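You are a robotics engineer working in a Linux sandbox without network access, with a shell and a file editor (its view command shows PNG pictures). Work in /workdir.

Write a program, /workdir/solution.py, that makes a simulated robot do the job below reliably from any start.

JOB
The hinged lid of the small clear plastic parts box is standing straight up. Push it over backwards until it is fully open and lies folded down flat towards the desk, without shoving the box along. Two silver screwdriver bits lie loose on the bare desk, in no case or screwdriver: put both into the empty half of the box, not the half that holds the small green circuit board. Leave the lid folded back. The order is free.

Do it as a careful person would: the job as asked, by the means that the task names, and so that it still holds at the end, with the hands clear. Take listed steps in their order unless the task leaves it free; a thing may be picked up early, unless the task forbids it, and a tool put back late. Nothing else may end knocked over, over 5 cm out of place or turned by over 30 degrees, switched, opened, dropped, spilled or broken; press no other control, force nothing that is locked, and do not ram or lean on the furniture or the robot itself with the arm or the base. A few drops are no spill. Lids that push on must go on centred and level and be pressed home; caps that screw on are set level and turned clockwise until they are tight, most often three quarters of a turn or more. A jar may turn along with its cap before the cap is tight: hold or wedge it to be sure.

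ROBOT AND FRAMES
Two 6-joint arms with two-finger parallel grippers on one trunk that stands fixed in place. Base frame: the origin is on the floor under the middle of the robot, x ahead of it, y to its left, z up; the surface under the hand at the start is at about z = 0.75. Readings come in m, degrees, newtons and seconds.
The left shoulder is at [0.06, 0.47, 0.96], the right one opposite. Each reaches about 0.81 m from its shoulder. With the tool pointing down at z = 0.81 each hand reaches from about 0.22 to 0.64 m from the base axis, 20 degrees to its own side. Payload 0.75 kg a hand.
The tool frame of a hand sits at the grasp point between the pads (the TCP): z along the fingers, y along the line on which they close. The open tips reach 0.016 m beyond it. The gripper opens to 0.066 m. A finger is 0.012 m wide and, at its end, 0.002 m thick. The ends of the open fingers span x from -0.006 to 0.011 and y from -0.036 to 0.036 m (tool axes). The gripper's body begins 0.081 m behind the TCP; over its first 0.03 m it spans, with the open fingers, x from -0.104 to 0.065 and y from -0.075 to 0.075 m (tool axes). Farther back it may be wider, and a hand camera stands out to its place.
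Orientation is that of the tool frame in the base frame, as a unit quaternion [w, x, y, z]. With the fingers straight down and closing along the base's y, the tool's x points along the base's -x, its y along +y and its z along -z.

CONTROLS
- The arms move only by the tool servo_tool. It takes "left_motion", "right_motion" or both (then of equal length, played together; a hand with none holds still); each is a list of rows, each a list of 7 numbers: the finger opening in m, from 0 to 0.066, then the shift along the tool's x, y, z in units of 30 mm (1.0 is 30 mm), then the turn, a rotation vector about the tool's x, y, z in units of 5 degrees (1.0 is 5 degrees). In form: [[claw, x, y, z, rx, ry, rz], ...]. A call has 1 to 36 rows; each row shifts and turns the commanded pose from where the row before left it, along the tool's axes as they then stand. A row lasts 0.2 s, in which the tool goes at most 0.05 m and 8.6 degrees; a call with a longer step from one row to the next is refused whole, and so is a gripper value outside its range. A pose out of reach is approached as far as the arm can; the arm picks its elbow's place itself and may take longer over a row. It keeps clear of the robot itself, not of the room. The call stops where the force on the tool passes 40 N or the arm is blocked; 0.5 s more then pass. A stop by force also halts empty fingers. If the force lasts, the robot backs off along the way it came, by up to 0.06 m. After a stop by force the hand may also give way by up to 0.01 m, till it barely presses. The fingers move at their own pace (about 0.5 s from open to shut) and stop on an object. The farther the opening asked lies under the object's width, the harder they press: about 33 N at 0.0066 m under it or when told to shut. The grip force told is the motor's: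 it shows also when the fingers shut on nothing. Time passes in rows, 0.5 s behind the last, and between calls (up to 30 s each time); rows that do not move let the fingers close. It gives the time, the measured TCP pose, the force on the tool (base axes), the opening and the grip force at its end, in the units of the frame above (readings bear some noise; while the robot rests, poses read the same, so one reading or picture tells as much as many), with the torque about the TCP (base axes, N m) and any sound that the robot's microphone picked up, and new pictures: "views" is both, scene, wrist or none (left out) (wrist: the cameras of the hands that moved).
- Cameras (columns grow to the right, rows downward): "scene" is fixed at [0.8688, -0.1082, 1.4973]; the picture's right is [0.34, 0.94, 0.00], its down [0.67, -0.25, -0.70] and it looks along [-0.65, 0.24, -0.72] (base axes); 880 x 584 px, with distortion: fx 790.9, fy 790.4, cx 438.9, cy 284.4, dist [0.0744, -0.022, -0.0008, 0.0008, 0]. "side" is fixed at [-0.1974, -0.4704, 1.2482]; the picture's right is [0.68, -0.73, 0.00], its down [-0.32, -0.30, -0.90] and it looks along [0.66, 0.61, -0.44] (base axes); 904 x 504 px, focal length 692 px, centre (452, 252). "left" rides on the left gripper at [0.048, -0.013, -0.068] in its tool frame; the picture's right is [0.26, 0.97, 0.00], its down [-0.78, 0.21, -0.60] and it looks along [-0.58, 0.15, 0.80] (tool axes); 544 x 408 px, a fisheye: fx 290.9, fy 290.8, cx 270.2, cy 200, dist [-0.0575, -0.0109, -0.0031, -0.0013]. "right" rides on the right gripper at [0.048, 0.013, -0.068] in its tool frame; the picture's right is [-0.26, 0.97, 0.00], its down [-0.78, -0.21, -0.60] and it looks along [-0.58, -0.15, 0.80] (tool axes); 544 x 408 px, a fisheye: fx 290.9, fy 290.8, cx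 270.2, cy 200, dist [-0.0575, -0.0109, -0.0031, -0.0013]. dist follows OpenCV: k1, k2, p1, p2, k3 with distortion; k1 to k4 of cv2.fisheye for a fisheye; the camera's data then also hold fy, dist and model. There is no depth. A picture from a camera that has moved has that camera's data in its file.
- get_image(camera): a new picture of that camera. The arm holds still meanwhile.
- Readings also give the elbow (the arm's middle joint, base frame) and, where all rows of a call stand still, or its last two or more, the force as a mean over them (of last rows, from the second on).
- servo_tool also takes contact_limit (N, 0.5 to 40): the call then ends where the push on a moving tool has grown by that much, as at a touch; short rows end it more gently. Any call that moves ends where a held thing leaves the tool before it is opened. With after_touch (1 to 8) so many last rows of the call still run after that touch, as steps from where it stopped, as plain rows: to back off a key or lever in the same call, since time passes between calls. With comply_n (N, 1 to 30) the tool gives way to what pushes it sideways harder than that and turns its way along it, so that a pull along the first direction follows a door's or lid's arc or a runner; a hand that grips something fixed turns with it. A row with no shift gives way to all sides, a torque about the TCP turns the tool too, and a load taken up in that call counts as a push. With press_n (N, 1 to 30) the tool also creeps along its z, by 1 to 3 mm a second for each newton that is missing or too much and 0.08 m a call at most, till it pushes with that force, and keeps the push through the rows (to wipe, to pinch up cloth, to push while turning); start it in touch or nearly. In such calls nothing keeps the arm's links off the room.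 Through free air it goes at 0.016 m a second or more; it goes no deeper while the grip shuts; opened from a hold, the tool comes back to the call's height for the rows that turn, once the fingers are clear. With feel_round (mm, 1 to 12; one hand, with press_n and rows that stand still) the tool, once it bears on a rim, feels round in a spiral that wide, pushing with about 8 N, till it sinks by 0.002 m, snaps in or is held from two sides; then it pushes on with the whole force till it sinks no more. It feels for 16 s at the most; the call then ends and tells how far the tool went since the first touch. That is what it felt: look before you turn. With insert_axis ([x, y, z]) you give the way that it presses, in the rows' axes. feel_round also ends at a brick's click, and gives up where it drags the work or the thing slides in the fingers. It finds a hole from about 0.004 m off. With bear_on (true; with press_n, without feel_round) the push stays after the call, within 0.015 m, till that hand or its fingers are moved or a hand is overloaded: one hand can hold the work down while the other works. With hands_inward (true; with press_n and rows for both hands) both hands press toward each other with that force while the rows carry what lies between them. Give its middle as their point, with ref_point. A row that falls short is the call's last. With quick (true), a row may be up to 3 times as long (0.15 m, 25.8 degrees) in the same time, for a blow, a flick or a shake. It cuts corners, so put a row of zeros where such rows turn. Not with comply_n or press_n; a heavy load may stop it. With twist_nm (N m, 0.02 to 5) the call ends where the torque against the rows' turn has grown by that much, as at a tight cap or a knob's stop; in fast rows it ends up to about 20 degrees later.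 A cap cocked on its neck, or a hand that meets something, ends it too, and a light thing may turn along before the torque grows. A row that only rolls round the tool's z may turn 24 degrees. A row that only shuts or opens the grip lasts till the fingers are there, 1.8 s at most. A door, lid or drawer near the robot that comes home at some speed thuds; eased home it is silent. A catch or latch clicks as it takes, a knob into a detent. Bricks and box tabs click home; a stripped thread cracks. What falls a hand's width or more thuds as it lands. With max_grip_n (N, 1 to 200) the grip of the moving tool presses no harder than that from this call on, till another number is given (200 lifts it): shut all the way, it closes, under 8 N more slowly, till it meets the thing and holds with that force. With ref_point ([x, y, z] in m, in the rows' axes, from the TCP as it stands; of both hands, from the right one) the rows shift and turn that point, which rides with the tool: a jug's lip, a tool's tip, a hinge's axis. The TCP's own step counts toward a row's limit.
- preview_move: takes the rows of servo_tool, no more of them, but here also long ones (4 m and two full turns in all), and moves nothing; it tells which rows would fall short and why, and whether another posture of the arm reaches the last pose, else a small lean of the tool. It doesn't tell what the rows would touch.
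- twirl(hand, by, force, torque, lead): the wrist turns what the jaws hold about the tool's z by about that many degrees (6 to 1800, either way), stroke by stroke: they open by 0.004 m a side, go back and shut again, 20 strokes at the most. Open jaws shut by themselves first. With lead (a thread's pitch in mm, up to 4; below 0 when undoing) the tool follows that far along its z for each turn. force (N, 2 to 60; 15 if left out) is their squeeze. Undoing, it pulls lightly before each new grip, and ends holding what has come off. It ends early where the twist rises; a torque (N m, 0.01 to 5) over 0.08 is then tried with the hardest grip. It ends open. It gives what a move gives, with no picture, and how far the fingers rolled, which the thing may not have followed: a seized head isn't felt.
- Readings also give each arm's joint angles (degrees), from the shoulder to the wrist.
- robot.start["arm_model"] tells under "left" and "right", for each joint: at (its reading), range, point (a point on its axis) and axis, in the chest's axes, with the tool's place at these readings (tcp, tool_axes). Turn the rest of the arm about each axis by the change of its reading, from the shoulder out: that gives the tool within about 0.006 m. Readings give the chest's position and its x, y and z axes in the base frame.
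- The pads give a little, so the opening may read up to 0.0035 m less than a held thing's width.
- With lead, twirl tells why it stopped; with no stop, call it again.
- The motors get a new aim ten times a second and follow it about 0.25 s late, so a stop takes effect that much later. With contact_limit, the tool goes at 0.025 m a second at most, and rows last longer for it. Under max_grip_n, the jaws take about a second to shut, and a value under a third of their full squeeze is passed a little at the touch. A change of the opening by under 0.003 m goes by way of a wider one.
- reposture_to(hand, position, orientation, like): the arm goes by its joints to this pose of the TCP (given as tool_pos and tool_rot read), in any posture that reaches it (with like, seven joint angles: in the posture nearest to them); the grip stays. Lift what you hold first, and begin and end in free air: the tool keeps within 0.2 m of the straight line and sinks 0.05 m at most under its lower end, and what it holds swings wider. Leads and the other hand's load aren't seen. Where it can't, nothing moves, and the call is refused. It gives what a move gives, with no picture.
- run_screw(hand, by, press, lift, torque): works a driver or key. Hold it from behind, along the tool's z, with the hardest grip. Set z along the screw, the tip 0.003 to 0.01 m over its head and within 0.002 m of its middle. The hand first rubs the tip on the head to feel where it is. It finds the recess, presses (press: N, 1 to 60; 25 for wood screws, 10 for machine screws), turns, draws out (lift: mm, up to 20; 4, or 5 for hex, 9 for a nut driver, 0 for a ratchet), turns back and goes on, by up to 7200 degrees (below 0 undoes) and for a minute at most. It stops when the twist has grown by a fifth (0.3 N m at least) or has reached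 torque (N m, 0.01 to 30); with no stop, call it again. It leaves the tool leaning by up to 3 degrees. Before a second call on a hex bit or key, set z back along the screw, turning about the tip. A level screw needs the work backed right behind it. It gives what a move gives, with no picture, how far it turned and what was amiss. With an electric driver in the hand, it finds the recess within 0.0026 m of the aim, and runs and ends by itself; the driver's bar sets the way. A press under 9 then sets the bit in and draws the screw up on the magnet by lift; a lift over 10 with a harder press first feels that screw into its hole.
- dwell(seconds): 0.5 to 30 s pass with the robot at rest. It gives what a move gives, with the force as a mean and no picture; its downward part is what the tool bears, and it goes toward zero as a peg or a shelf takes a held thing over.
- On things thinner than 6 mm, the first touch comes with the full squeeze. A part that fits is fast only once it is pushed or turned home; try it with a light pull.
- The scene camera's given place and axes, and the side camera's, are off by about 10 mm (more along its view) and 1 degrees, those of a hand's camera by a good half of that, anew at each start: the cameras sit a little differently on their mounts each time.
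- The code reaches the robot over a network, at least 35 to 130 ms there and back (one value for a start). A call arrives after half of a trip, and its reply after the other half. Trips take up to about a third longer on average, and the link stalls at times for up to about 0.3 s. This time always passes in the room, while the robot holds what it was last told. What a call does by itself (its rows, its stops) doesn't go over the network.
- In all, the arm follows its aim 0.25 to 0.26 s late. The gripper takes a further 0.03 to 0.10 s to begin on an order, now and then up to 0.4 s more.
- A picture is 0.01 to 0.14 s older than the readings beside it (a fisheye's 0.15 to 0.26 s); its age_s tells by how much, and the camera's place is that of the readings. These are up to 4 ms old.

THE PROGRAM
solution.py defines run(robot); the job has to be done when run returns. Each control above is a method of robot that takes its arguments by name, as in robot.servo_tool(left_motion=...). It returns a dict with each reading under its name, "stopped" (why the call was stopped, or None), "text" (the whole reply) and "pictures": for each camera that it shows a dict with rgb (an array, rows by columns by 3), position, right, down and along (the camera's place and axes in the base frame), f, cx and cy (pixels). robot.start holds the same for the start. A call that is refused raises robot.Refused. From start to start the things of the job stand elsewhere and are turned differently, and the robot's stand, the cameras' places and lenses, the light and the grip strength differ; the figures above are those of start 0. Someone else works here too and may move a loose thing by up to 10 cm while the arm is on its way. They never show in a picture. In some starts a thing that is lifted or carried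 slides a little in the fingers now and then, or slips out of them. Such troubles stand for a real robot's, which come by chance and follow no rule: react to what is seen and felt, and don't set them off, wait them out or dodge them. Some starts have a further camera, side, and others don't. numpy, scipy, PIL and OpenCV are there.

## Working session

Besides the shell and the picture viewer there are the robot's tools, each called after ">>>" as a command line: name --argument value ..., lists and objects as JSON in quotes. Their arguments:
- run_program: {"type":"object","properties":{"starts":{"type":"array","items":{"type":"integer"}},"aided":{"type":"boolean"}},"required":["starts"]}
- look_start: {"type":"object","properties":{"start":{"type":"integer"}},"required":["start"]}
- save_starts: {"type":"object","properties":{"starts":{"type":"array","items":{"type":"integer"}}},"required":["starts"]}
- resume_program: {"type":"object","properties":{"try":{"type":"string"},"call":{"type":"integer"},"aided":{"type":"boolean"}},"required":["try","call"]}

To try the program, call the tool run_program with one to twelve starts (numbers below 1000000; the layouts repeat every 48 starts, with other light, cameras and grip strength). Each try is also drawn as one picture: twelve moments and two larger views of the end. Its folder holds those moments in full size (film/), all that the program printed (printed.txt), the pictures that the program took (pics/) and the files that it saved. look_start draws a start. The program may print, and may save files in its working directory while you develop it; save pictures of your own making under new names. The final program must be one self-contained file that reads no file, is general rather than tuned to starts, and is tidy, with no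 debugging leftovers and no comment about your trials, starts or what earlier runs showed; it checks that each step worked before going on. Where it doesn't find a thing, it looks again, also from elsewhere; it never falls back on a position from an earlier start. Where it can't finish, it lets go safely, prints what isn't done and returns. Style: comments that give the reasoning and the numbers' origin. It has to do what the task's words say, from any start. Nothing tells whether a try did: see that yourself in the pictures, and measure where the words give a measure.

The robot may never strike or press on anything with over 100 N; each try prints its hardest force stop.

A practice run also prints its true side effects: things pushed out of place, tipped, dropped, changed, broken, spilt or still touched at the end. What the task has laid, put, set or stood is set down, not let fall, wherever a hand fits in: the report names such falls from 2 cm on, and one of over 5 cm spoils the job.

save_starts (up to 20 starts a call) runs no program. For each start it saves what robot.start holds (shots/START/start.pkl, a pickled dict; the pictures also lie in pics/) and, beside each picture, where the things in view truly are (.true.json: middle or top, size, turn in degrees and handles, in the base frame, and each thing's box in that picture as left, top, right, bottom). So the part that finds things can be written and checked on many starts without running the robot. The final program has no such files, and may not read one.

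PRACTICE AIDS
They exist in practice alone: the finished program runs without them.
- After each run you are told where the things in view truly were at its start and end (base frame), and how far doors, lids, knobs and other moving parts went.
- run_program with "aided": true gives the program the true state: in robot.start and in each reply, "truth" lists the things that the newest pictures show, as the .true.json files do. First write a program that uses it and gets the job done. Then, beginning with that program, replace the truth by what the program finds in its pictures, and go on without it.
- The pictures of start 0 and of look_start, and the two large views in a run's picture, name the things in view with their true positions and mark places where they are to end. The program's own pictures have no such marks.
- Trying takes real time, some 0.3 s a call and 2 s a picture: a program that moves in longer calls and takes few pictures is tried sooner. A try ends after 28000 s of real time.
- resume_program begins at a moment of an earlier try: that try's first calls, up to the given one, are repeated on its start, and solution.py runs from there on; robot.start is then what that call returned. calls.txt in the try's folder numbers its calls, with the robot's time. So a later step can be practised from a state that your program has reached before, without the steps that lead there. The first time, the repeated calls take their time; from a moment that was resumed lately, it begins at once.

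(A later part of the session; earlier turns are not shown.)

>>> run_program --starts '[325,332,333,334,335,290,289,314,326,292]' --aided true

```text
start 325: the program ran to its end; ended at 315 s after 225 calls; force stops 0; side effects: none; picture: runs/024_start325/film.png
truly, at the start (base frame, m): clear parts box lid middle [0.374, -0.194, 0.811], turned to 94.8 degrees (shut 0.0, open 170.0); 1.8 mm flat bit middle [0.299, -0.227, 0.752], turned -60.0 degrees; clear parts box top [0.347, -0.151, 0.752], turned 176.0 degrees; 1.8 mm cross bit middle [0.506, 0.204, 0.752], turned 174.0 degrees; tool roll pocket flap middle [0.327, 0.041, 0.758], turned to -0.0 degrees (shut 150.0, open 0.0); pry tool middle [0.361, 0.112, 0.771], turned -90.0 degrees; small bit case middle [0.408, 0.07, 0.757], turned -61.0 degrees; 3.2 mm hex bit middle [0.443, 0.054, 0.765], turned -61.0 degrees; front right second propeller blade middle [0.396, 0.182, 0.821], turned to -0.0 degrees (shut 0.0, open 360.0); 3.9 mm flat bit middle [0.452, 0.059, 0.765], turned -61.0 degrees; 3.7 mm flat bit middle [0.449, 0.064, 0.765], turned -61.0 degrees; 3.2 mm star bit middle [0.445, 0.07, 0.765], turned -61.0 degrees; 3.1 mm star bit middle [0.442, 0.076, 0.765], turned -61.0 degrees; 4 mm cross bit middle [0.455, 0.053, 0.765], turned -61.0 degrees; 2.7 mm hex bit middle [0.439, 0.082, 0.765], turned -61.0 degrees; 3.1 mm hex bit middle [0.461, 0.072, 0.765], turned -61.0 degrees
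truly, at the end (base frame, m): clear parts box lid middle [0.37, -0.226, 0.78], turned to 170.0 degrees (shut 0.0, open 170.0); 1.8 mm flat bit middle [0.342, -0.153, 0.754], turned 7.0 degrees; clear parts box top [0.333, -0.153, 0.752], turned -175.0 degrees; 1.8 mm cross bit middle [0.328, -0.161, 0.754], turned -174.0 degrees; front left second propeller blade middle [0.359, 0.359, 0.821], turned to 0.0 degrees (shut 0.0, open 360.0); front left first propeller blade middle [0.36, 0.369, 0.819], turned to 0.0 degrees (shut 0.0, open 360.0); front left motor middle [0.371, 0.388, 0.814], turned to -0.0 degrees (shut 0.0, open 360.0); soldering station middle [0.335, -0.35, 0.796], turned 90.0 degrees; front left drone arm middle [0.367, 0.374, 0.8], turned to 0.0 degrees (shut 0.0, open 100.0); rear left first propeller blade middle [0.253, 0.352, 0.799], turned to 0.0 degrees (shut 0.0, open 360.0); chipped propeller blade middle [0.233, 0.348, 0.8], turned to -0.0 degrees (shut 0.0, open 360.0); rear left motor middle [0.242, 0.377, 0.793], turned to 0.0 degrees (shut 0.0, open 360.0); camera drone middle [0.337, 0.294, 0.789], turned -87.0 degrees; soldering station power button middle [0.394, -0.381, 0.783], slid to -0.0 (shut 0.0, open 0.002); rear left drone arm middle [0.257, 0.359, 0.784], turned to 0.0 degrees (shut 0.0, open 100.0); drone camera middle [0.401, 0.304, 0.791], turned to 0.0 degrees (shut 0.0, open -85.0)
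truly, parts that move: clear parts box lid turns from 0 (shut) to 170 (open) degrees: 94.8 at the start, 94.8 to 170 on the way, 170 at the end; tool roll pocket flap turns from 150 (shut) to 0 (open) degrees: -0 at the start, -0 to -0 on the way, -0 at the end; front right second propeller blade turns from 0 (shut) to 360 (open) degrees: -0 at the start, -0 to -0 on the way, -0 at the end; soldering station power button slides from 0 (shut) to 2 (open) mm: -0 at the start, -0 to -0 on the way, -0 at the end; chipped propeller blade turns from 0 (shut) to 360 (open) degrees: -0 at the start, -0 to -0 on the way, -0 at the end; rear left first propeller blade turns from 0 (shut) to 360 (open) degrees: 0 at the start, 0 to 0 on the way, 0 at the end; rear right drone arm turns from 0 (shut) to 100 (open) degrees: 0 at the start, 0 to 0 on the way, 0 at the end; rear right first propeller blade turns from 0 (shut) to 360 (open) degrees: 0 at the start, 0 to 0 on the way, 0 at the end
Done: the lid lies flat and both bits are in the box.

start 332: the program ran to its end; ended at 259 s after 183 calls; force stops 0; side effects: none; picture: runs/024_start332/film.png
truly, at the start (base frame, m): clear parts box lid middle [0.429, -0.078, 0.811], turned to 94.8 degrees (shut 0.0, open 170.0); 1.8 mm flat bit middle [0.349, -0.177, 0.752], turned -60.0 degrees; clear parts box top [0.388, -0.048, 0.752], turned -162.0 degrees; 1.8 mm cross bit middle [0.556, 0.254, 0.752], turned 174.0 degrees; front right second propeller blade middle [0.446, 0.232, 0.821], turned to -0.0 degrees (shut 0.0, open 360.0); front right motor middle [0.438, 0.262, 0.815], turned to 0.0 degrees (shut 0.0, open 360.0); rear right second propeller blade middle [0.313, 0.214, 0.8],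 turned to -0.0 degrees (shut 0.0, open 360.0); pry tool middle [0.411, 0.162, 0.771], turned -90.0 degrees; rear right first propeller blade middle [0.339, 0.248, 0.8], turned to 0.0 degrees (shut 0.0, open 360.0); front right first propeller blade middle [0.463, 0.27, 0.821], turned to -0.0 degrees (shut 0.0, open 360.0); screw of the rear right second propeller blade middle [0.316, 0.24, 0.801], turned -90.0 degrees; front right drone arm middle [0.432, 0.276, 0.801], turned to 0.0 degrees (shut 0.0, open 100.0); drone top cover middle [0.411, 0.213, 0.766], turned 97.0 degrees; rear right motor middle [0.312, 0.247, 0.794], turned to 0.0 degrees (shut 0.0, open 360.0); tool roll pocket flap middle [0.377, 0.091, 0.758], turned to -0.0 degrees (shut 150.0, open 0.0); battery door middle [0.341, 0.207, 0.76], turned to -0.0 degrees (shut 75.0, open 0.0)
truly, at the end (base frame, m): clear parts box lid middle [0.441, -0.112, 0.78], turned to 170.0 degrees (shut 0.0, open 170.0); 1.8 mm flat bit middle [0.386, -0.059, 0.754], turned -160.0 degrees; clear parts box top [0.389, -0.05, 0.752], turned -161.0 degrees; 1.8 mm cross bit middle [0.397, -0.068, 0.754], turned -161.0 degrees; front left second propeller blade middle [0.409, 0.409, 0.821], turned to 0.0 degrees (shut 0.0, open 360.0); front left first propeller blade middle [0.41, 0.419, 0.819], turned to 0.0 degrees (shut 0.0, open 360.0); rear left first propeller blade middle [0.303, 0.402, 0.799], turned to 0.0 degrees (shut 0.0, open 360.0); chipped propeller blade middle [0.283, 0.398, 0.8], turned to -0.0 degrees (shut 0.0, open 360.0); front left motor middle [0.421, 0.438, 0.814], turned to -0.0 degrees (shut 0.0, open 360.0); rear left motor middle [0.292, 0.427, 0.793], turned to 0.0 degrees (shut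 0.0, open 360.0); camera drone middle [0.387, 0.344, 0.789], turned -87.0 degrees; soldering station middle [0.385, -0.3, 0.796], turned 90.0 degrees; rear left drone arm middle [0.307, 0.409, 0.784], turned to 0.0 degrees (shut 0.0, open 100.0); drone power button middle [0.374, 0.32, 0.786], slid to -0.0 (shut 0.0, open 0.001); front left drone arm middle [0.417, 0.424, 0.8], turned to 0.0 degrees (shut 0.0, open 100.0); 6 mm nut driver bit middle [0.3, 0.357, 0.767], turned -89.0 degrees
truly, parts that move: clear parts box lid turns from 0 (shut) to 170 (open) degrees: 94.8 at the start, 94.8 to 170 on the way, 170 at the end; front right second propeller blade turns from 0 (shut) to 360 (open) degrees: -0 at the start, -0 to -0 on the way, -0 at the end; front right motor turns from 0 (shut) to 360 (open) degrees: 0 at the start, 0 to 0 on the way, 0 at the end; rear right second propeller blade turns from 0 (shut) to 360 (open) degrees: -0 at the start, -0 to -0 on the way, -0 at the end; rear right first propeller blade turns from 0 (shut) to 360 (open) degrees: 0 at the start, 0 to 0 on the way, 0 at the end; front right first propeller blade turns from 0 (shut) to 360 (open) degrees: -0 at the start, -0 to -0 on the way, -0 at the end; front right drone arm turns from 0 (shut) to 100 (open) degrees: 0 at the start, 0 to 0 on the way, 0 at the end; rear right motor turns from 0 (shut) to 360 (open) degrees: 0 at the start, 0 to 0 on the way, 0 at the end
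Not done: of the two bits, 2 went into the box and 1 show there.

start 333: the program ran to its end; ended at 348 s after 253 calls; force stops 0; side effects: none; picture: runs/024_start333/film.png
truly, at the start (base frame, m): clear parts box lid middle [0.382, -0.142, 0.811], turned to 95.0 degrees (shut 0.0, open 170.0); 1.8 mm flat bit middle [0.399, -0.227, 0.752], turned -60.0 degrees; clear parts box top [0.369, -0.093, 0.752], turned 159.0 degrees; 1.8 mm cross bit middle [0.606, 0.204, 0.752], turned 174.0 degrees; rear right second propeller blade middle [0.363, 0.164, 0.8], turned to -0.0 degrees (shut 0.0, open 360.0); soldering station middle [0.435, -0.35, 0.796], turned 90.0 degrees; rear right motor middle [0.362, 0.197, 0.794], turned to 0.0 degrees (shut 0.0, open 360.0); rear right first propeller blade middle [0.389, 0.198, 0.8], turned to 0.0 degrees (shut 0.0, open 360.0); tool roll pocket flap middle [0.427, 0.041, 0.758], turned to -0.0 degrees (shut 150.0, open 0.0); rear right drone arm middle [0.373, 0.219, 0.785], turned to 0.0 degrees (shut 0.0, open 100.0); battery door middle [0.391, 0.157, 0.76], turned to -0.0 degrees (shut 75.0, open 0.0); temperature dial middle [0.503, -0.33, 0.775], turned to -0.0 degrees (shut -60.0, open 60.0); soldering station power button middle [0.495, -0.381, 0.783], slid to -0.0 (shut 0.0, open 0.002); pry tool middle [0.461, 0.112, 0.771], turned -90.0 degrees; front right second propeller blade middle [0.496, 0.182, 0.821], turned to -0.0 degrees (shut 0.0, open 360.0); front right motor middle [0.488, 0.212, 0.815], turned to 0.0 degrees (shut 0.0, open 360.0)
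truly, at the end (base frame, m): clear parts box lid middle [0.37, -0.174, 0.78], turned to 170.0 degrees (shut 0.0, open 170.0); 1.8 mm flat bit middle [0.373, -0.115, 0.754], turned 156.0 degrees; clear parts box top [0.369, -0.092, 0.752], turned 159.0 degrees; 1.8 mm cross bit middle [0.378, -0.092, 0.754], turned -23.0 degrees; chipped propeller blade middle [0.333, 0.348, 0.8], turned to -0.0 degrees (shut 0.0, open 360.0); rear left first propeller blade middle [0.352, 0.352, 0.799], turned to 0.0 degrees (shut 0.0, open 360.0); rear left motor middle [0.342, 0.377, 0.793], turned to 0.0 degrees (shut 0.0, open 360.0); rear left drone arm middle [0.357, 0.359, 0.784], turned to 0.0 degrees (shut 0.0, open 100.0); front left second propeller blade middle [0.459, 0.36, 0.821], turned to 0.0 degrees (shut 0.0, open 360.0); front left first propeller blade middle [0.46, 0.369, 0.819], turned to 0.0 degrees (shut 0.0, open 360.0); soldering station middle [0.435, -0.35, 0.796], turned 90.0 degrees; 4.8 mm nut driver bit middle [0.352, 0.325, 0.767], turned -89.0 degrees; 5 mm nut driver bit middle [0.351, 0.316, 0.767], turned -89.0 degrees; front left motor middle [0.471, 0.388, 0.814], turned to -0.0 degrees (shut 0.0, open 360.0); 6 mm nut driver bit middle [0.35, 0.307, 0.767], turned -89.0 degrees; 5.5 mm nut driver bit middle [0.351, 0.298, 0.767], turned -89.0 degrees
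truly, parts that move: clear parts box lid turns from 0 (shut) to 170 (open) degrees: 95 at the start, 65.1 to 170 on the way, 170 at the end; rear right second propeller blade turns from 0 (shut) to 360 (open) degrees: -0 at the start, -0 to -0 on the way, -0 at the end; rear right motor turns from 0 (shut) to 360 (open) degrees: 0 at the start, 0 to 0 on the way, 0 at the end; rear right first propeller blade turns from 0 (shut) to 360 (open) degrees: 0 at the start, 0 to 0 on the way, 0 at the end; tool roll pocket flap turns from 150 (shut) to 0 (open) degrees: -0 at the start, -0 to -0 on the way, -0 at the end; rear right drone arm turns from 0 (shut) to 100 (open) degrees: 0 at the start, 0 to 0 on the way, 0 at the end; battery door turns from 75 (shut) to 0 (open) degrees: -0 at the start, -0 to -0 on the way, -0 at the end; temperature dial turns from -60 (shut) to 60 (open) degrees: -0 at the start, -0 to -0 on the way, -0 at the end
Done: the lid lies flat and both bits are in the box.

start 334: the program ran to its end; ended at 197 s after 134 calls; force stops 0; side effects: none; picture: runs/024_start334/film.png
truly, at the start (base frame, m): clear parts box lid middle [0.398, -0.019, 0.811], turned to 95.3 degrees (shut 0.0, open 170.0); 1.8 mm flat bit middle [0.399, -0.177, 0.752], turned -60.0 degrees; clear parts box top [0.437, -0.053, 0.752], turned 13.0 degrees; 1.8 mm cross bit middle [0.606, 0.254, 0.752], turned 174.0 degrees; rear right second propeller blade middle [0.363, 0.214, 0.8], turned to -0.0 degrees (shut 0.0, open 360.0); rear right motor middle [0.362, 0.247, 0.794], turned to 0.0 degrees (shut 0.0, open 360.0); rear right first propeller blade middle [0.389, 0.248, 0.8], turned to 0.0 degrees (shut 0.0, open 360.0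); rear right drone arm middle [0.373, 0.269, 0.785], turned to 0.0 degrees (shut 0.0, open 100.0); battery door middle [0.391, 0.207, 0.76], turned to -0.0 degrees (shut 75.0, open 0.0); front right second propeller blade middle [0.496, 0.232, 0.821], turned to -0.0 degrees (shut 0.0, open 360.0); pry tool middle [0.461, 0.162, 0.771], turned -90.0 degrees; front right motor middle [0.488, 0.262, 0.815], turned to 0.0 degrees (shut 0.0, open 360.0); tool roll pocket flap middle [0.427, 0.091, 0.758], turned to -0.0 degrees (shut 150.0, open 0.0); drone top cover middle [0.461, 0.213, 0.766], turned 97.0 degrees; front right drone arm middle [0.482, 0.276, 0.801], turned to 0.0 degrees (shut 0.0, open 100.0); steel case opener middle [0.41, 0.251, 0.754], turned -90.0 degrees
truly, at the end (base frame, m): clear parts box lid middle [0.387, 0.014, 0.78], turned to 170.0 degrees (shut 0.0, open 170.0); 1.8 mm flat bit middle [0.449, -0.063, 0.754], turned 5.0 degrees; clear parts box top [0.433, -0.053, 0.752], turned 13.0 degrees; 1.8 mm cross bit middle [0.441, -0.058, 0.754], turned 6.0 degrees; chipped propeller blade middle [0.333, 0.398, 0.8], turned to -0.0 degrees (shut 0.0, open 360.0); rear left first propeller blade middle [0.353, 0.402, 0.799], turned to 0.0 degrees (shut 0.0, open 360.0); rear left motor middle [0.342, 0.427, 0.793], turned to 0.0 degrees (shut 0.0, open 360.0); rear left drone arm middle [0.357, 0.409, 0.784], turned to 0.0 degrees (shut 0.0, open 100.0); front left second propeller blade middle [0.459, 0.409, 0.821], turned to 0.0 degrees (shut 0.0, open 360.0); 6 mm nut driver bit middle [0.35, 0.357, 0.767], turned -89.0 degrees; front left first propeller blade middle [0.46, 0.419, 0.819], turned to 0.0 degrees (shut 0.0, open 360.0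); 4.5 mm nut driver bit middle [0.35, 0.34, 0.767], turned -89.0 degrees; 3.5 mm nut driver bit middle [0.35, 0.331, 0.767], turned -89.0 degrees; soldering station middle [0.435, -0.3, 0.796], turned 90.0 degrees; 4 mm nut driver bit middle [0.348, 0.322, 0.767], turned -89.0 degrees; camera drone middle [0.437, 0.344, 0.789], turned -87.0 degrees
truly, parts that move: clear parts box lid turns from 0 (shut) to 170 (open) degrees: 95.3 at the start, 95.3 to 170 on the way, 170 at the end; rear right second propeller blade turns from 0 (shut) to 360 (open) degrees: -0 at the start, -0 to -0 on the way, -0 at the end; rear right motor turns from 0 (shut) to 360 (open) degrees: 0 at the start, 0 to 0 on the way, 0 at the end; rear right first propeller blade turns from 0 (shut) to 360 (open) degrees: 0 at the start, 0 to 0 on the way, 0 at the end; rear right drone arm turns from 0 (shut) to 100 (open) degrees: 0 at the start, 0 to 0 on the way, 0 at the end; battery door turns from 75 (shut) to 0 (open) degrees: -0 at the start, -0 to -0 on the way, -0 at the end; front right second propeller blade turns from 0 (shut) to 360 (open) degrees: -0 at the start, -0 to -0 on the way, -0 at the end; front right motor turns from 0 (shut) to 360 (open) degrees: 0 at the start, 0 to 0 on the way, 0 at the end
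Done: the lid lies flat and both bits are in the box.

start 335: the program ran to its end; ended at 217 s after 159 calls; force stops 0; side effects: none; picture: runs/024_start335/film.png
truly, at the start (base frame, m): clear parts box lid middle [0.491, -0.05, 0.811], turned to 94.8 degrees (shut 0.0, open 170.0); 1.8 mm flat bit middle [0.349, -0.127, 0.752], turned -60.0 degrees; clear parts box top [0.44, -0.05, 0.752], turned -126.0 degrees; 1.8 mm cross bit middle [0.556, 0.304, 0.752], turned 174.0 degrees; soldering station middle [0.385, -0.25, 0.796], turned 90.0 degrees; temperature dial middle [0.453, -0.23, 0.775], turned to -0.0 degrees (shut -60.0, open 60.0); soldering station power button middle [0.445, -0.281, 0.783], slid to -0.0 (shut 0.0, open 0.002); tool roll pocket flap middle [0.377, 0.141, 0.758], turned to -0.0 degrees (shut 150.0, open 0.0); rear right second propeller blade middle [0.313, 0.264, 0.8], turned to -0.0 degrees (shut 0.0, open 360.0); pry tool middle [0.411, 0.212, 0.771], turned -90.0 degrees; front right second propeller blade middle [0.446, 0.282, 0.821], turned to -0.0 degrees (shut 0.0, open 360.0); rear right first propeller blade middle [0.339, 0.298, 0.8], turned to 0.0 degrees (shut 0.0, open 360.0); small bit case middle [0.458, 0.17, 0.757], turned -61.0 degrees; rear right motor middle [0.312, 0.297, 0.794], turned to 0.0 degrees (shut 0.0, open 360.0); battery door middle [0.341, 0.257, 0.76], turned to -0.0 degrees (shut 75.0, open 0.0); 3.2 mm hex bit middle [0.493, 0.154, 0.765], turned -61.0 degrees
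truly, at the end (base frame, m): clear parts box lid middle [0.521, -0.07, 0.78], turned to 170.0 degrees (shut 0.0, open 170.0); 1.8 mm flat bit middle [0.462, -0.053, 0.754], turned 56.0 degrees; clear parts box top [0.442, -0.051, 0.752], turned -125.0 degrees; 1.8 mm cross bit middle [0.444, -0.067, 0.754], turned 55.0 degrees; rear right first propeller blade middle [0.339, 0.298, 0.8], turned to 0.0 degrees (shut 0.0, open 360.0); soldering station plug middle [0.422, -0.46, 0.835], turned 180.0 degrees; rear right motor middle [0.312, 0.297, 0.794], turned to 0.0 degrees (shut 0.0, open 360.0); rear right drone arm middle [0.323, 0.319, 0.785], turned to 0.0 degrees (shut 0.0, open 100.0); front right motor middle [0.438, 0.312, 0.815], turned to 0.0 degrees (shut 0.0, open 360.0); rear right second propeller blade middle [0.313, 0.264, 0.8], turned to -0.0 degrees (shut 0.0, open 360.0); front left second propeller blade middle [0.409, 0.459, 0.821], turned to 0.0 degrees (shut 0.0, open 360.0); camera drone middle [0.387, 0.394, 0.789], turned -87.0 degrees; rear left first propeller blade middle [0.303, 0.452, 0.799], turned to 0.0 degrees (shut 0.0, open 360.0); chipped propeller blade middle [0.283, 0.448, 0.8], turned to -0.0 degrees (shut 0.0, open 360.0); front right drone arm middle [0.432, 0.326, 0.801], turned to 0.0 degrees (shut 0.0, open 100.0); front right first propeller blade middle [0.463, 0.32, 0.821], turned to -0.0 degrees (shut 0.0, open 360.0)
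truly, parts that move: clear parts box lid turns from 0 (shut) to 170 (open) degrees: 94.8 at the start, 94.8 to 170 on the way, 170 at the end; temperature dial turns from -60 (shut) to 60 (open) degrees: -0 at the start, -0 to -0 on the way, -0 at the end; soldering station power button slides from 0 (shut) to 2 (open) mm: -0 at the start, -0 to -0 on the way, -0 at the end; tool roll pocket flap turns from 150 (shut) to 0 (open) degrees: -0 at the start, -0 to -0 on the way, -0 at the end; rear right second propeller blade turns from 0 (shut) to 360 (open) degrees: -0 at the start, -0 to -0 on the way, -0 at the end; front right second propeller blade turns from 0 (shut) to 360 (open) degrees: -0 at the start, -0 to -0 on the way, -0 at the end; rear right first propeller blade turns from 0 (shut) to 360 (open) degrees: 0 at the start, 0 to 0 on the way, 0 at the end; rear right motor turns from 0 (shut) to 360 (open) degrees: 0 at the start, 0 to 0 on the way, 0 at the end
Done: the lid lies flat and both bits are in the box.

start 290: the program ran to its end; ended at 309 s after 209 calls; force stops 0; side effects: none; picture: runs/024_start290/film.png
truly, at the start (base frame, m): clear parts box lid middle [0.348, -0.087, 0.811], turned to 94.8 degrees (shut 0.0, open 170.0); 1.8 mm flat bit middle [0.299, -0.177, 0.752], turned -60.0 degrees; clear parts box top [0.304, -0.06, 0.752], turned -158.0 degrees; 1.8 mm cross bit middle [0.506, 0.254, 0.752], turned 174.0 degrees; tool roll pocket flap middle [0.327, 0.091, 0.758], turned to -0.0 degrees (shut 150.0, open 0.0); pry tool middle [0.361, 0.162, 0.771], turned -90.0 degrees; front right second propeller blade middle [0.396, 0.232, 0.821], turned to -0.0 degrees (shut 0.0, open 360.0);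 small bit case middle [0.408, 0.12, 0.757], turned -61.0 degrees; 3.2 mm hex bit middle [0.443, 0.104, 0.765], turned -61.0 degrees; 3.9 mm flat bit middle [0.452, 0.109, 0.765], turned -61.0 degrees; 3.7 mm flat bit middle [0.449, 0.114, 0.765], turned -61.0 degrees; 3.2 mm star bit middle [0.445, 0.12, 0.765], turned -61.0 degrees; 3.1 mm star bit middle [0.442, 0.126, 0.765], turned -61.0 degrees; 4 mm cross bit middle [0.455, 0.103, 0.765], turned -61.0 degrees; 2.7 mm hex bit middle [0.439, 0.132, 0.765], turned -61.0 degrees; rear right second propeller blade middle [0.263, 0.214, 0.8], turned to -0.0 degrees (shut 0.0, open 360.0)
truly, at the end (base frame, m): clear parts box lid middle [0.359, -0.121, 0.78], turned to 170.0 degrees (shut 0.0, open 170.0); 1.8 mm flat bit middle [0.295, -0.062, 0.754], turned -157.0 degrees; clear parts box top [0.303, -0.062, 0.752], turned -158.0 degrees; 1.8 mm cross bit middle [0.315, -0.064, 0.754], turned 24.0 degrees; front left second propeller blade middle [0.359, 0.409, 0.821], turned to 0.0 degrees (shut 0.0, open 360.0); front left first propeller blade middle [0.36, 0.419, 0.819], turned to 0.0 degrees (shut 0.0, open 360.0); front left motor middle [0.371, 0.438, 0.814], turned to -0.0 degrees (shut 0.0, open 360.0); soldering station middle [0.335, -0.3, 0.796], turned 90.0 degrees; front left drone arm middle [0.367, 0.424, 0.8], turned to 0.0 degrees (shut 0.0, open 100.0); camera drone middle [0.337, 0.344, 0.789], turned -87.0 degrees; front right first propeller blade middle [0.413, 0.27, 0.821], turned to -0.0 degrees (shut 0.0, open 360.0); front right motor middle [0.388, 0.262, 0.815], turned to 0.0 degrees (shut 0.0, open 360.0); rear left first propeller blade middle [0.253, 0.402, 0.799], turned to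 0.0 degrees (shut 0.0, open 360.0); soldering station plug middle [0.372, -0.51, 0.835], turned 180.0 degrees; drone camera middle [0.401, 0.354, 0.791], turned to 0.0 degrees (shut 0.0, open -85.0); front right drone arm middle [0.382, 0.276, 0.801], turned to 0.0 degrees (shut 0.0, open 100.0)
truly, parts that move: clear parts box lid turns from 0 (shut) to 170 (open) degrees: 94.8 at the start, 62.5 to 170 on the way, 170 at the end; tool roll pocket flap turns from 150 (shut) to 0 (open) degrees: -0 at the start, -0 to -0 on the way, -0 at the end; front right second propeller blade turns from 0 (shut) to 360 (open) degrees: -0 at the start, -0 to -0 on the way, -0 at the end; rear right second propeller blade turns from 0 (shut) to 360 (open) degrees: -0 at the start, -0 to -0 on the way, -0 at the end; soldering station power button slides from 0 (shut) to 2 (open) mm: -0 at the start, -0 to -0 on the way, -0 at the end; temperature dial turns from -60 (shut) to 60 (open) degrees: -0 at the start, -0 to -0 on the way, -0 at the end; rear right first propeller blade turns from 0 (shut) to 360 (open) degrees: 0 at the start, 0 to 0 on the way, 0 at the end; rear right motor turns from 0 (shut) to 360 (open) degrees: 0 at the start, 0 to 0 on the way, 0 at the end
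Done: the lid lies flat and both bits are in the box.

start 289: the program ran to its end; ended at 383 s after 252 calls; force stops 0; side effects: none; picture: runs/024_start289/film.png
truly, at the start (base frame, m): clear parts box lid middle [0.393, -0.148, 0.811], turned to 94.8 degrees (shut 0.0, open 170.0); 1.8 mm flat bit middle [0.349, -0.177, 0.752], turned -60.0 degrees; clear parts box top [0.362, -0.108, 0.752], turned -178.0 degrees; 1.8 mm cross bit middle [0.556, 0.254, 0.752], turned 174.0 degrees; tool roll pocket flap middle [0.377, 0.091, 0.758], turned to -0.0 degrees (shut 150.0, open 0.0); rear right second propeller blade middle [0.313, 0.214, 0.8], turned to -0.0 degrees (shut 0.0, open 360.0); pry tool middle [0.411, 0.162, 0.771], turned -90.0 degrees; front right second propeller blade middle [0.446, 0.232, 0.821], turned to -0.0 degrees (shut 0.0, open 360.0); rear right first propeller blade middle [0.339, 0.248, 0.8], turned to 0.0 degrees (shut 0.0, open 360.0); small bit case middle [0.458, 0.12, 0.757], turned -61.0 degrees; rear right motor middle [0.312, 0.247, 0.794], turned to 0.0 degrees (shut 0.0, open 360.0); battery door middle [0.341, 0.207, 0.76], turned to -0.0 degrees (shut 75.0, open 0.0); 3.2 mm hex bit middle [0.493, 0.104, 0.765], turned -61.0 degrees; drone top cover middle [0.411, 0.213, 0.766], turned 97.0 degrees; front right motor middle [0.438, 0.262, 0.815], turned to 0.0 degrees (shut 0.0, open 360.0); 2.7 mm hex bit middle [0.489, 0.132, 0.765], turned -61.0 degrees
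truly, at the end (base frame, m): clear parts box lid middle [0.393, -0.186, 0.78], turned to 170.0 degrees (shut 0.0, open 170.0); 1.8 mm flat bit middle [0.365, -0.124, 0.754], turned 4.0 degrees; clear parts box top [0.36, -0.111, 0.752], turned -178.0 degrees; 1.8 mm cross bit middle [0.354, -0.132, 0.754], turned 2.0 degrees; front left second propeller blade middle [0.409, 0.409, 0.821], turned to 0.0 degrees (shut 0.0, open 360.0); front left first propeller blade middle [0.41, 0.419, 0.819], turned to 0.0 degrees (shut 0.0, open 360.0); rear left first propeller blade middle [0.303, 0.402, 0.799], turned to 0.0 degrees (shut 0.0, open 360.0); chipped propeller blade middle [0.283, 0.398, 0.8], turned to -0.0 degrees (shut 0.0, open 360.0); front left motor middle [0.421, 0.438, 0.814], turned to -0.0 degrees (shut 0.0, open 360.0); camera drone middle [0.387, 0.344, 0.789], turned -87.0 degrees; rear left motor middle [0.292, 0.427, 0.793], turned to 0.0 degrees (shut 0.0, open 360.0); rear left drone arm middle [0.307, 0.409, 0.784], turned to 0.0 degrees (shut 0.0, open 100.0); soldering station middle [0.385, -0.3, 0.796], turned 90.0 degrees; front left drone arm middle [0.417, 0.424, 0.8], turned to 0.0 degrees (shut 0.0, open 100.0); 6 mm nut driver bit middle [0.3, 0.357, 0.767], turned -89.0 degrees; 5 mm nut driver bit middle [0.301, 0.366, 0.767], turned -89.0 degrees
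truly, parts that move: clear parts box lid turns from 0 (shut) to 170 (open) degrees: 94.8 at the start, 64 to 170 on the way, 170 at the end; tool roll pocket flap turns from 150 (shut) to 0 (open) degrees: -0 at the start, -0 to -0 on the way, -0 at the end; rear right second propeller blade turns from 0 (shut) to 360 (open) degrees: -0 at the start, -0 to -0 on the way, -0 at the end; front right second propeller blade turns from 0 (shut) to 360 (open) degrees: -0 at the start, -0 to -0 on the way, -0 at the end; rear right first propeller blade turns from 0 (shut) to 360 (open) degrees: 0 at the start, 0 to 0 on the way, 0 at the end; rear right motor turns from 0 (shut) to 360 (open) degrees: 0 at the start, 0 to 0 on the way, 0 at the end; battery door turns from 75 (shut) to 0 (open) degrees: -0 at the start, -0 to -0 on the way, -0 at the end; front right motor turns from 0 (shut) to 360 (open) degrees: 0 at the start, 0 to 0 on the way, 0 at the end
Setback: the box is no longer where it was.
Setback: the box is no longer where it was.
Setback: the box is no longer where it was.
Setback: the box is no longer where it was.
Setback: the box is no longer where it was.
Setback: the box is no longer where it was.
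Setback: the box is no longer where it was.
Setback: the box is no longer where it was.
Done: the lid lies flat and both bits are in the box.

start 314: the program ran to its end; ended at 245 s after 176 calls; force stops 0; side effects: none; picture: runs/024_start314/film.png
truly, at the start (base frame, m): clear parts box lid middle [0.436, -0.045, 0.811], turned to 94.8 degrees (shut 0.0, open 170.0); 1.8 mm flat bit middle [0.349, -0.177, 0.752], turned -60.0 degrees; clear parts box top [0.453, -0.093, 0.752], turned -16.0 degrees; 1.8 mm cross bit middle [0.556, 0.254, 0.752], turned 174.0 degrees; soldering station middle [0.385, -0.3, 0.796], turned 90.0 degrees; temperature dial middle [0.453, -0.28, 0.775], turned to -0.0 degrees (shut -60.0, open 60.0); clear parts box middle [0.425, -0.085, 0.761], turned -16.0 degrees; spare motor board middle [0.395, -0.075, 0.755], turned 74.0 degrees; soldering station power button middle [0.445, -0.331, 0.783], slid to -0.0 (shut 0.0, open 0.002); rear right second propeller blade middle [0.313, 0.214, 0.8], turned to -0.0 degrees (shut 0.0, open 360.0); soldering iron middle [0.578, -0.223, 0.787], turned -90.0 degrees; soldering iron stand middle [0.571, -0.222, 0.777], turned -90.0 degrees; rear right first propeller blade middle [0.339, 0.248, 0.8], turned to 0.0 degrees (shut 0.0, open 360.0); front right second propeller blade middle [0.446, 0.232, 0.821], turned to -0.0 degrees (shut 0.0, open 360.0); rear right motor middle [0.312, 0.247, 0.794], turned to 0.0 degrees (shut 0.0, open 360.0); front right motor middle [0.438, 0.262, 0.815], turned to 0.0 degrees (shut 0.0, open 360.0)
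truly, at the end (base frame, m): clear parts box lid middle [0.445, -0.012, 0.78], turned to 170.0 degrees (shut 0.0, open 170.0); 1.8 mm flat bit middle [0.449, -0.101, 0.754], turned -14.0 degrees; clear parts box top [0.453, -0.093, 0.752], turned -16.0 degrees; 1.8 mm cross bit middle [0.464, -0.096, 0.754], turned -14.0 degrees; front left second propeller blade middle [0.409, 0.409, 0.821], turned to 0.0 degrees (shut 0.0, open 360.0); front left first propeller blade middle [0.41, 0.419, 0.819], turned to 0.0 degrees (shut 0.0, open 360.0); rear left first propeller blade middle [0.303, 0.402, 0.799], turned to 0.0 degrees (shut 0.0, open 360.0); chipped propeller blade middle [0.283, 0.398, 0.8], turned to -0.0 degrees (shut 0.0, open 360.0); rear left motor middle [0.292, 0.427, 0.793], turned to 0.0 degrees (shut 0.0, open 360.0); camera drone middle [0.387, 0.344, 0.789], turned -87.0 degrees; front left motor middle [0.421, 0.438, 0.814], turned to -0.0 degrees (shut 0.0, open 360.0); rear left drone arm middle [0.307, 0.409, 0.784], turned to 0.0 degrees (shut 0.0, open 100.0); soldering station middle [0.385, -0.3, 0.796], turned 90.0 degrees; front left drone arm middle [0.417, 0.424, 0.8], turned to 0.0 degrees (shut 0.0, open 100.0); 6 mm nut driver bit middle [0.3, 0.357, 0.767], turned -89.0 degrees; 5 mm nut driver bit middle [0.301, 0.366, 0.767], turned -89.0 degrees
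truly, parts that move: clear parts box lid turns from 0 (shut) to 170 (open) degrees: 94.8 at the start, 94.8 to 170 on the way, 170 at the end; temperature dial turns from -60 (shut) to 60 (open) degrees: -0 at the start, -0 to -0 on the way, -0 at the end; soldering station power button slides from 0 (shut) to 2 (open) mm: -0 at the start, -0 to -0 on the way, -0 at the end; rear right second propeller blade turns from 0 (shut) to 360 (open) degrees: -0 at the start, -0 to -0 on the way, -0 at the end; rear right first propeller blade turns from 0 (shut) to 360 (open) degrees: 0 at the start, 0 to 0 on the way, 0 at the end; front right second propeller blade turns from 0 (shut) to 360 (open) degrees: -0 at the start, -0 to -0 on the way, -0 at the end; rear right motor turns from 0 (shut) to 360 (open) degrees: 0 at the start, 0 to 0 on the way, 0 at the end; front right motor turns from 0 (shut) to 360 (open) degrees: 0 at the start, 0 to 0 on the way, 0 at the end
Done: the lid lies flat and both bits are in the box.

start 326: the program ran to its end; ended at 237 s after 169 calls; force stops 0; side effects: none; picture: runs/024_start326/film.png
truly, at the start (base frame, m): clear parts box lid middle [0.407, -0.112, 0.811], turned to 94.8 degrees (shut 0.0, open 170.0); 1.8 mm flat bit middle [0.349, -0.227, 0.752], turned -60.0 degrees; clear parts box top [0.431, -0.157, 0.752], turned -7.0 degrees; 1.8 mm cross bit middle [0.556, 0.204, 0.752], turned 174.0 degrees; rear right second propeller blade middle [0.313, 0.164, 0.8], turned to -0.0 degrees (shut 0.0, open 360.0); tool roll pocket flap middle [0.377, 0.041, 0.758], turned to -0.0 degrees (shut 150.0, open 0.0); pry tool middle [0.411, 0.112, 0.771], turned -90.0 degrees; front right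 second propeller blade middle [0.446, 0.182, 0.821], turned to -0.0 degrees (shut 0.0, open 360.0); rear right first propeller blade middle [0.339, 0.198, 0.8], turned to 0.0 degrees (shut 0.0, open 360.0); rear right motor middle [0.312, 0.197, 0.794], turned to 0.0 degrees (shut 0.0, open 360.0); battery door middle [0.341, 0.157, 0.76], turned to -0.0 degrees (shut 75.0, open 0.0); small bit case middle [0.458, 0.07, 0.757], turned -61.0 degrees; drone top cover middle [0.411, 0.163, 0.766], turned 97.0 degrees; front right motor middle [0.438, 0.212, 0.815], turned to 0.0 degrees (shut 0.0, open 360.0); rear right drone arm middle [0.323, 0.219, 0.785], turned to 0.0 degrees (shut 0.0, open 100.0); 3.2 mm hex bit middle [0.493, 0.054, 0.765], turned -61.0 degrees
truly, at the end (base frame, m): clear parts box lid middle [0.414, -0.078, 0.78], turned to 170.0 degrees (shut 0.0, open 170.0); 1.8 mm flat bit middle [0.447, -0.146, 0.754], turned 172.0 degrees; clear parts box top [0.434, -0.158, 0.752], turned -7.0 degrees; 1.8 mm cross bit middle [0.43, -0.164, 0.754], turned -5.0 degrees; front left second propeller blade middle [0.409, 0.359, 0.821], turned to 0.0 degrees (shut 0.0, open 360.0); front left first propeller blade middle [0.41, 0.369, 0.819], turned to 0.0 degrees (shut 0.0, open 360.0); rear left first propeller blade middle [0.303, 0.352, 0.799], turned to 0.0 degrees (shut 0.0, open 360.0); chipped propeller blade middle [0.283, 0.348, 0.8], turned to -0.0 degrees (shut 0.0, open 360.0); front left motor middle [0.421, 0.388, 0.814], turned to -0.0 degrees (shut 0.0, open 360.0); rear left motor middle [0.292, 0.377, 0.793], turned to 0.0 degrees (shut 0.0, open 360.0); soldering station middle [0.385, -0.35, 0.796], turned 90.0 degrees; rear left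 drone arm middle [0.307, 0.359, 0.784], turned to 0.0 degrees (shut 0.0, open 100.0); front left drone arm middle [0.417, 0.374, 0.8], turned to 0.0 degrees (shut 0.0, open 100.0); camera drone middle [0.387, 0.294, 0.789], turned -87.0 degrees; 4.8 mm nut driver bit middle [0.302, 0.325, 0.767], turned -89.0 degrees; 5 mm nut driver bit middle [0.301, 0.316, 0.767], turned -89.0 degrees
truly, parts that move: clear parts box lid turns from 0 (shut) to 170 (open) degrees: 94.8 at the start, 94.8 to 170 on the way, 170 at the end; rear right second propeller blade turns from 0 (shut) to 360 (open) degrees: -0 at the start, -0 to -0 on the way, -0 at the end; tool roll pocket flap turns from 150 (shut) to 0 (open) degrees: -0 at the start, -0 to -0 on the way, -0 at the end; front right second propeller blade turns from 0 (shut) to 360 (open) degrees: -0 at the start, -0 to -0 on the way, -0 at the end; rear right first propeller blade turns from 0 (shut) to 360 (open) degrees: 0 at the start, 0 to 0 on the way, 0 at the end; rear right motor turns from 0 (shut) to 360 (open) degrees: 0 at the start, 0 to 0 on the way, 0 at the end; battery door turns from 75 (shut) to 0 (open) degrees: -0 at the start, -0 to -0 on the way, -0 at the end; front right motor turns from 0 (shut) to 360 (open) degrees: 0 at the start, 0 to 0 on the way, 0 at the end
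Done: the lid lies flat and both bits are in the box.

start 292: the program ran to its end; ended at 340 s after 243 calls; force stops 0; side effects: none; picture: runs/024_start292/film.png
truly, at the start (base frame, m): clear parts box lid middle [0.265, -0.135, 0.811], turned to 95.1 degrees (shut 0.0, open 170.0); 1.8 mm flat bit middle [0.299, -0.227, 0.752], turned -60.0 degrees; clear parts box top [0.27, -0.084, 0.752], turned 139.0 degrees; 1.8 mm cross bit middle [0.506, 0.204, 0.752], turned 174.0 degrees; temperature dial middle [0.403, -0.33, 0.775], turned to -0.0 degrees (shut -60.0, open 60.0); soldering station power button middle [0.395, -0.381, 0.783], slid to -0.0 (shut 0.0, open 0.002); soldering station middle [0.335, -0.35, 0.796], turned 90.0 degrees; soldering iron middle [0.528, -0.273, 0.787], turned -90.0 degrees; soldering iron stand middle [0.521, -0.272, 0.777], turned -90.0 degrees; brass wool pot middle [0.512, -0.39, 0.767], turned -90.0 degrees; soldering iron lead middle [0.548, -0.239, 0.755]; fume fan plug middle [0.468, -0.56, 0.835], turned 180.0 degrees; rear right second propeller blade middle [0.263, 0.164, 0.8], turned to -0.0 degrees (shut 0.0, open 360.0); soldering station plug middle [0.372, -0.56, 0.835], turned -180.0 degrees; tool roll pocket flap middle [0.327, 0.041, 0.758], turned to -0.0 degrees (shut 150.0, open 0.0); front right second propeller blade middle [0.396, 0.182, 0.821], turned to -0.0 degrees (shut 0.0, open 360.0)
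truly, at the end (base frame, m): clear parts box lid middle [0.249, -0.161, 0.78], turned to 170.0 degrees (shut 0.0, open 170.0); 1.8 mm flat bit middle [0.268, -0.103, 0.754], turned -37.0 degrees; clear parts box top [0.274, -0.083, 0.752], turned 141.0 degrees; 1.8 mm cross bit middle [0.264, -0.078, 0.754], turned 140.0 degrees; front left second propeller blade middle [0.359, 0.36, 0.821], turned to 0.0 degrees (shut 0.0, open 360.0); front left first propeller blade middle [0.36, 0.369, 0.819], turned to 0.0 degrees (shut 0.0, open 360.0); front left motor middle [0.371, 0.388, 0.814], turned to -0.0 degrees (shut 0.0, open 360.0); soldering station middle [0.335, -0.35, 0.796], turned 90.0 degrees; front left drone arm middle [0.367, 0.374, 0.8], turned to 0.0 degrees (shut 0.0, open 100.0); rear left first propeller blade middle [0.252, 0.352, 0.799], turned to 0.0 degrees (shut 0.0, open 360.0); chipped propeller blade middle [0.233, 0.348, 0.8], turned to -0.0 degrees (shut 0.0, open 360.0); camera drone middle [0.337, 0.295, 0.789], turned -87.0 degrees; soldering station power button middle [0.395, -0.381, 0.783], slid to -0.0 (shut 0.0, open 0.002); rear left drone arm middle [0.257, 0.359, 0.784], turned to 0.0 degrees (shut 0.0, open 100.0); drone camera middle [0.401, 0.304, 0.791], turned to 0.0 degrees (shut 0.0, open -85.0); temperature dial middle [0.403, -0.33, 0.775], turned to -0.0 degrees (shut -60.0, open 60.0)
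truly, parts that move: clear parts box lid turns from 0 (shut) to 170 (open) degrees: 95.1 at the start, 68.3 to 170 on the way, 170 at the end; temperature dial turns from -60 (shut) to 60 (open) degrees: -0 at the start, -0 to -0 on the way, -0 at the end; soldering station power button slides from 0 (shut) to 2 (open) mm: -0 at the start, -0 to -0 on the way, -0 at the end; rear right second propeller blade turns from 0 (shut) to 360 (open) degrees: -0 at the start, -0 to -0 on the way, -0 at the end; tool roll pocket flap turns from 150 (shut) to 0 (open) degrees: -0 at the start, -0 to -0 on the way, -0 at the end; front right second propeller blade turns from 0 (shut) to 360 (open) degrees: -0 at the start, -0 to -0 on the way, -0 at the end; rear right first propeller blade turns from 0 (shut) to 360 (open) degrees: 0 at the start, 0 to 0 on the way, 0 at the end; chipped propeller blade turns from 0 (shut) to 360 (open) degrees: -0 at the start, -0 to -0 on the way, -0 at the end
Done: the lid lies flat and both bits are in the box.
```

```bash
cd /workdir/runs && n=$(grep -n "no longer" 024_start289/dev.txt | head -1 | cut -d: -f1); sed -n "$((n-12)),$((n+16))p" 024_start289/dev.txt | cut -c1-150; grep -E "> put_in_box|> set_down|<inspect" 024_start289/dev.txt | cut -c1-130 | tail -14; echo == 325; awk '/ pic /{k=$6 $7 $9; if(k!=o){print $1,$5,$6,$7,$9; o=k}} /> (pick|set_down|fold_lid|raise_lid|tip_lid)|plan_grasp Pose/{print}' 024_start325/dev.txt | cut -c1-130
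```

```text
 279.6    . l [0.5586 0.2470 0.7515] w0.0040 g5 [-13.9, 6.6, 10.2]  
 281.4    . l [0.5571 0.2467 0.7893] w0.0040 g5 [1.1, 0.0, -8.5]  
 281.4  > deliver  left
 281.4   < plan_place Pose([0.3540 -0.1141 0.7560] yaw-87 lean[ -3. -28.] c7.6)
 281.4   > put_in_box  left Pose([0.3540 -0.1141 0.7560] yaw-87 lean[ -3. -28.] c7.6)
 281.4    > carry  left Pose([0.3666 -0.1255 0.7920] yaw-87 lean[ -3. -28.] c7.6)
 281.4     way low True 24
 289.5     . l [0.3667 -0.1187 0.7877] w0.0040 g5 [-7.0, 13.2, 4.1]  
 289.5    pic 60 lid 170.0 [0.39, -0.146, 0.773] -178.0 f [0.363, -0.122, 0.754] c [0.365, -0.123, 0.787]
 292.4    . l [0.3642 -0.1199 0.8856] w0.0040 g5 [16.5, -27.8, -1.2]  
 294.2    . l [0.3726 -0.0811 0.8880] w0.0040 g5 [9.9, -15.7, -4.4]  
 294.2    pic 61 lid 170.0 [0.39, -0.146, 0.773] -178.0 f [0.363, -0.122, 0.754] c [0.375, -0.085, 0.889]
 294.2   ! put_in_box Trouble('the box is no longer where it was')
 294.2  > deliver  left
 294.2   < plan_place Pose([0.3489 -0.1297 0.7560] yaw-86 lean[ -2. -32.] c10.3)
 294.2   > put_in_box  left Pose([0.3489 -0.1297 0.7560] yaw-86 lean[ -2. -32.] c10.3)
 294.2    > carry  left Pose([0.3612 -0.1349 0.7920] yaw-86 lean[ -2. -32.] c10.3)
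 294.2     way low True 2
 297.4     . l [0.3607 -0.1320 0.7911] w0.0040 g6 [-12.7, 22.5, 4.1]  
 297.4    pic 62 lid 170.0 [0.39, -0.146, 0.773] -178.0 f [0.363, -0.122, 0.754] c [0.359, -0.136, 0.791]
 300.1    . l [0.3582 -0.1326 0.8827] w0.0040 g6 [13.6, -19.9, -4.2]  
 301.9    . l [0.3647 -0.0826 0.8848] w0.0040 g5 [6.7, -10.6, -5.3]  
 301.9    pic 63 lid 170.0 [0.39, -0.146, 0.773] -178.0 f [0.363, -0.122, 0.754] c [0.367, -0.086, 0.886]
 301.9   ! put_in_box Trouble('the box is no longer where it was')
 301.9  > deliver  left
 301.9   < plan_place Pose([0.3476 -0.1231 0.7560] yaw-86 lean[ -2. -28.] c7.6)
 301.9   > put_in_box  left Pose([0.3476 -0.1231 0.7560] yaw-86 lean[ -2. -28.] c7.6)
 301.9    > carry  left Pose([0.3605 -0.1341 0.7920] yaw-86 lean[ -2. -28.] c7.6)
 301.9     way low True 2
 195.4   <inspect Box([0.3939 -0.1474] -178) lid 170.0 tilt [ 1.6 -1.8]
 219.1   > put_in_box  right Pose([0.3541 -0.1050 0.7560] yaw-88 lean[-4. -0.] c0.1)
 224.7    > set_down  right Pose([0.3673 -0.1194 0.7560] yaw93 lean[4. 0.] c0.1)
 281.4   > put_in_box  left Pose([0.3540 -0.1141 0.7560] yaw-87 lean[ -3. -28.] c7.6)
 294.2   > put_in_box  left Pose([0.3489 -0.1297 0.7560] yaw-86 lean[ -2. -32.] c10.3)
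 301.9   > put_in_box  left Pose([0.3476 -0.1231 0.7560] yaw-86 lean[ -2. -28.] c7.6)
 309.6   > put_in_box  left Pose([0.3490 -0.1304 0.7560] yaw-86 lean[ -2. -32.] c10.3)
 317.3   > put_in_box  left Pose([0.3476 -0.1219 0.7560] yaw-86 lean[ -2. -28.] c7.6)
 325.1   > put_in_box  left Pose([0.3494 -0.1300 0.7560] yaw-86 lean[ -2. -32.] c10.3)
 332.8   > put_in_box  left Pose([0.3490 -0.1298 0.7560] yaw-85 lean[ -1. -32.] c10.3)
 340.5   > put_in_box  left Pose([0.3489 -0.1283 0.7560] yaw-87 lean[ -2. -32.] c10.3)
 348.2   > put_in_box  left Pose([0.3467 -0.1219 0.7560] yaw-86 lean[ -2. -28.] c7.6)
 351.2    > set_down  left Pose([0.3557 -0.1255 0.7560] yaw-87 lean[ -2. -32.] c10.3)
 378.3  <inspect Box([0.3948 -0.1512] -176) lid 170.0 tilt [ 1.3 -1.8]
== 325
45.1 94.8 [0.374, -0.191, 176.0
  54.3   < plan_grasp Pose([0.3054 -0.2345 0.7500] yaw42 lean[13.  1.] c16.0)
  54.3   < plan_grasp Pose([0.3054 -0.2345 0.7500] yaw42 lean[6. 0.] c9.5)
  54.3   > pick  right Bit([0.3054 -0.2345] ax-153 q0.18)
  54.3    < plan_grasp Pose([0.3054 -0.2345 0.7500] yaw42 lean[13.  1.] c16.0)
  79.7    > set_down  right Pose([0.5000 -0.1050 0.7530] yaw40 lean[ 3. -3.] c5.8)
 113.3   > fold_lid  right
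133.6 170.0 [0.366, -0.188, -175.0
 141.2   > pick  right Bit([0.5018 -0.0996] ax-140 q0.18)
 141.2    < plan_grasp Pose([0.5018 -0.0996 0.7500] yaw25 lean[18.  8.] c3.7)
 178.7    > set_down  right Pose([0.3428 -0.1692 0.7560] yaw-88 lean[4. 0.] c0.1)
 203.6   > pick  left Bit([0.5087 0.2081] ax85 q0.17)
 203.6    < plan_grasp Pose([0.5087 0.2081 0.7500] yaw100 lean[-5.  4.] c6.2)
 237.3    > set_down  left Pose([0.3050 -0.0850 0.7530] yaw58 lean[18. -2.] c8.0)
 263.1   > pick  right Bit([0.3156 -0.0933] ax58 q0.18)
 263.1    < plan_grasp Pose([0.3156 -0.0933 0.7500] yaw73 lean[1. 5.] c2.1)
 290.1    > set_down  right Pose([0.3294 -0.1634 0.7560] yaw-86 lean[-4. -0.] c0.1)
```

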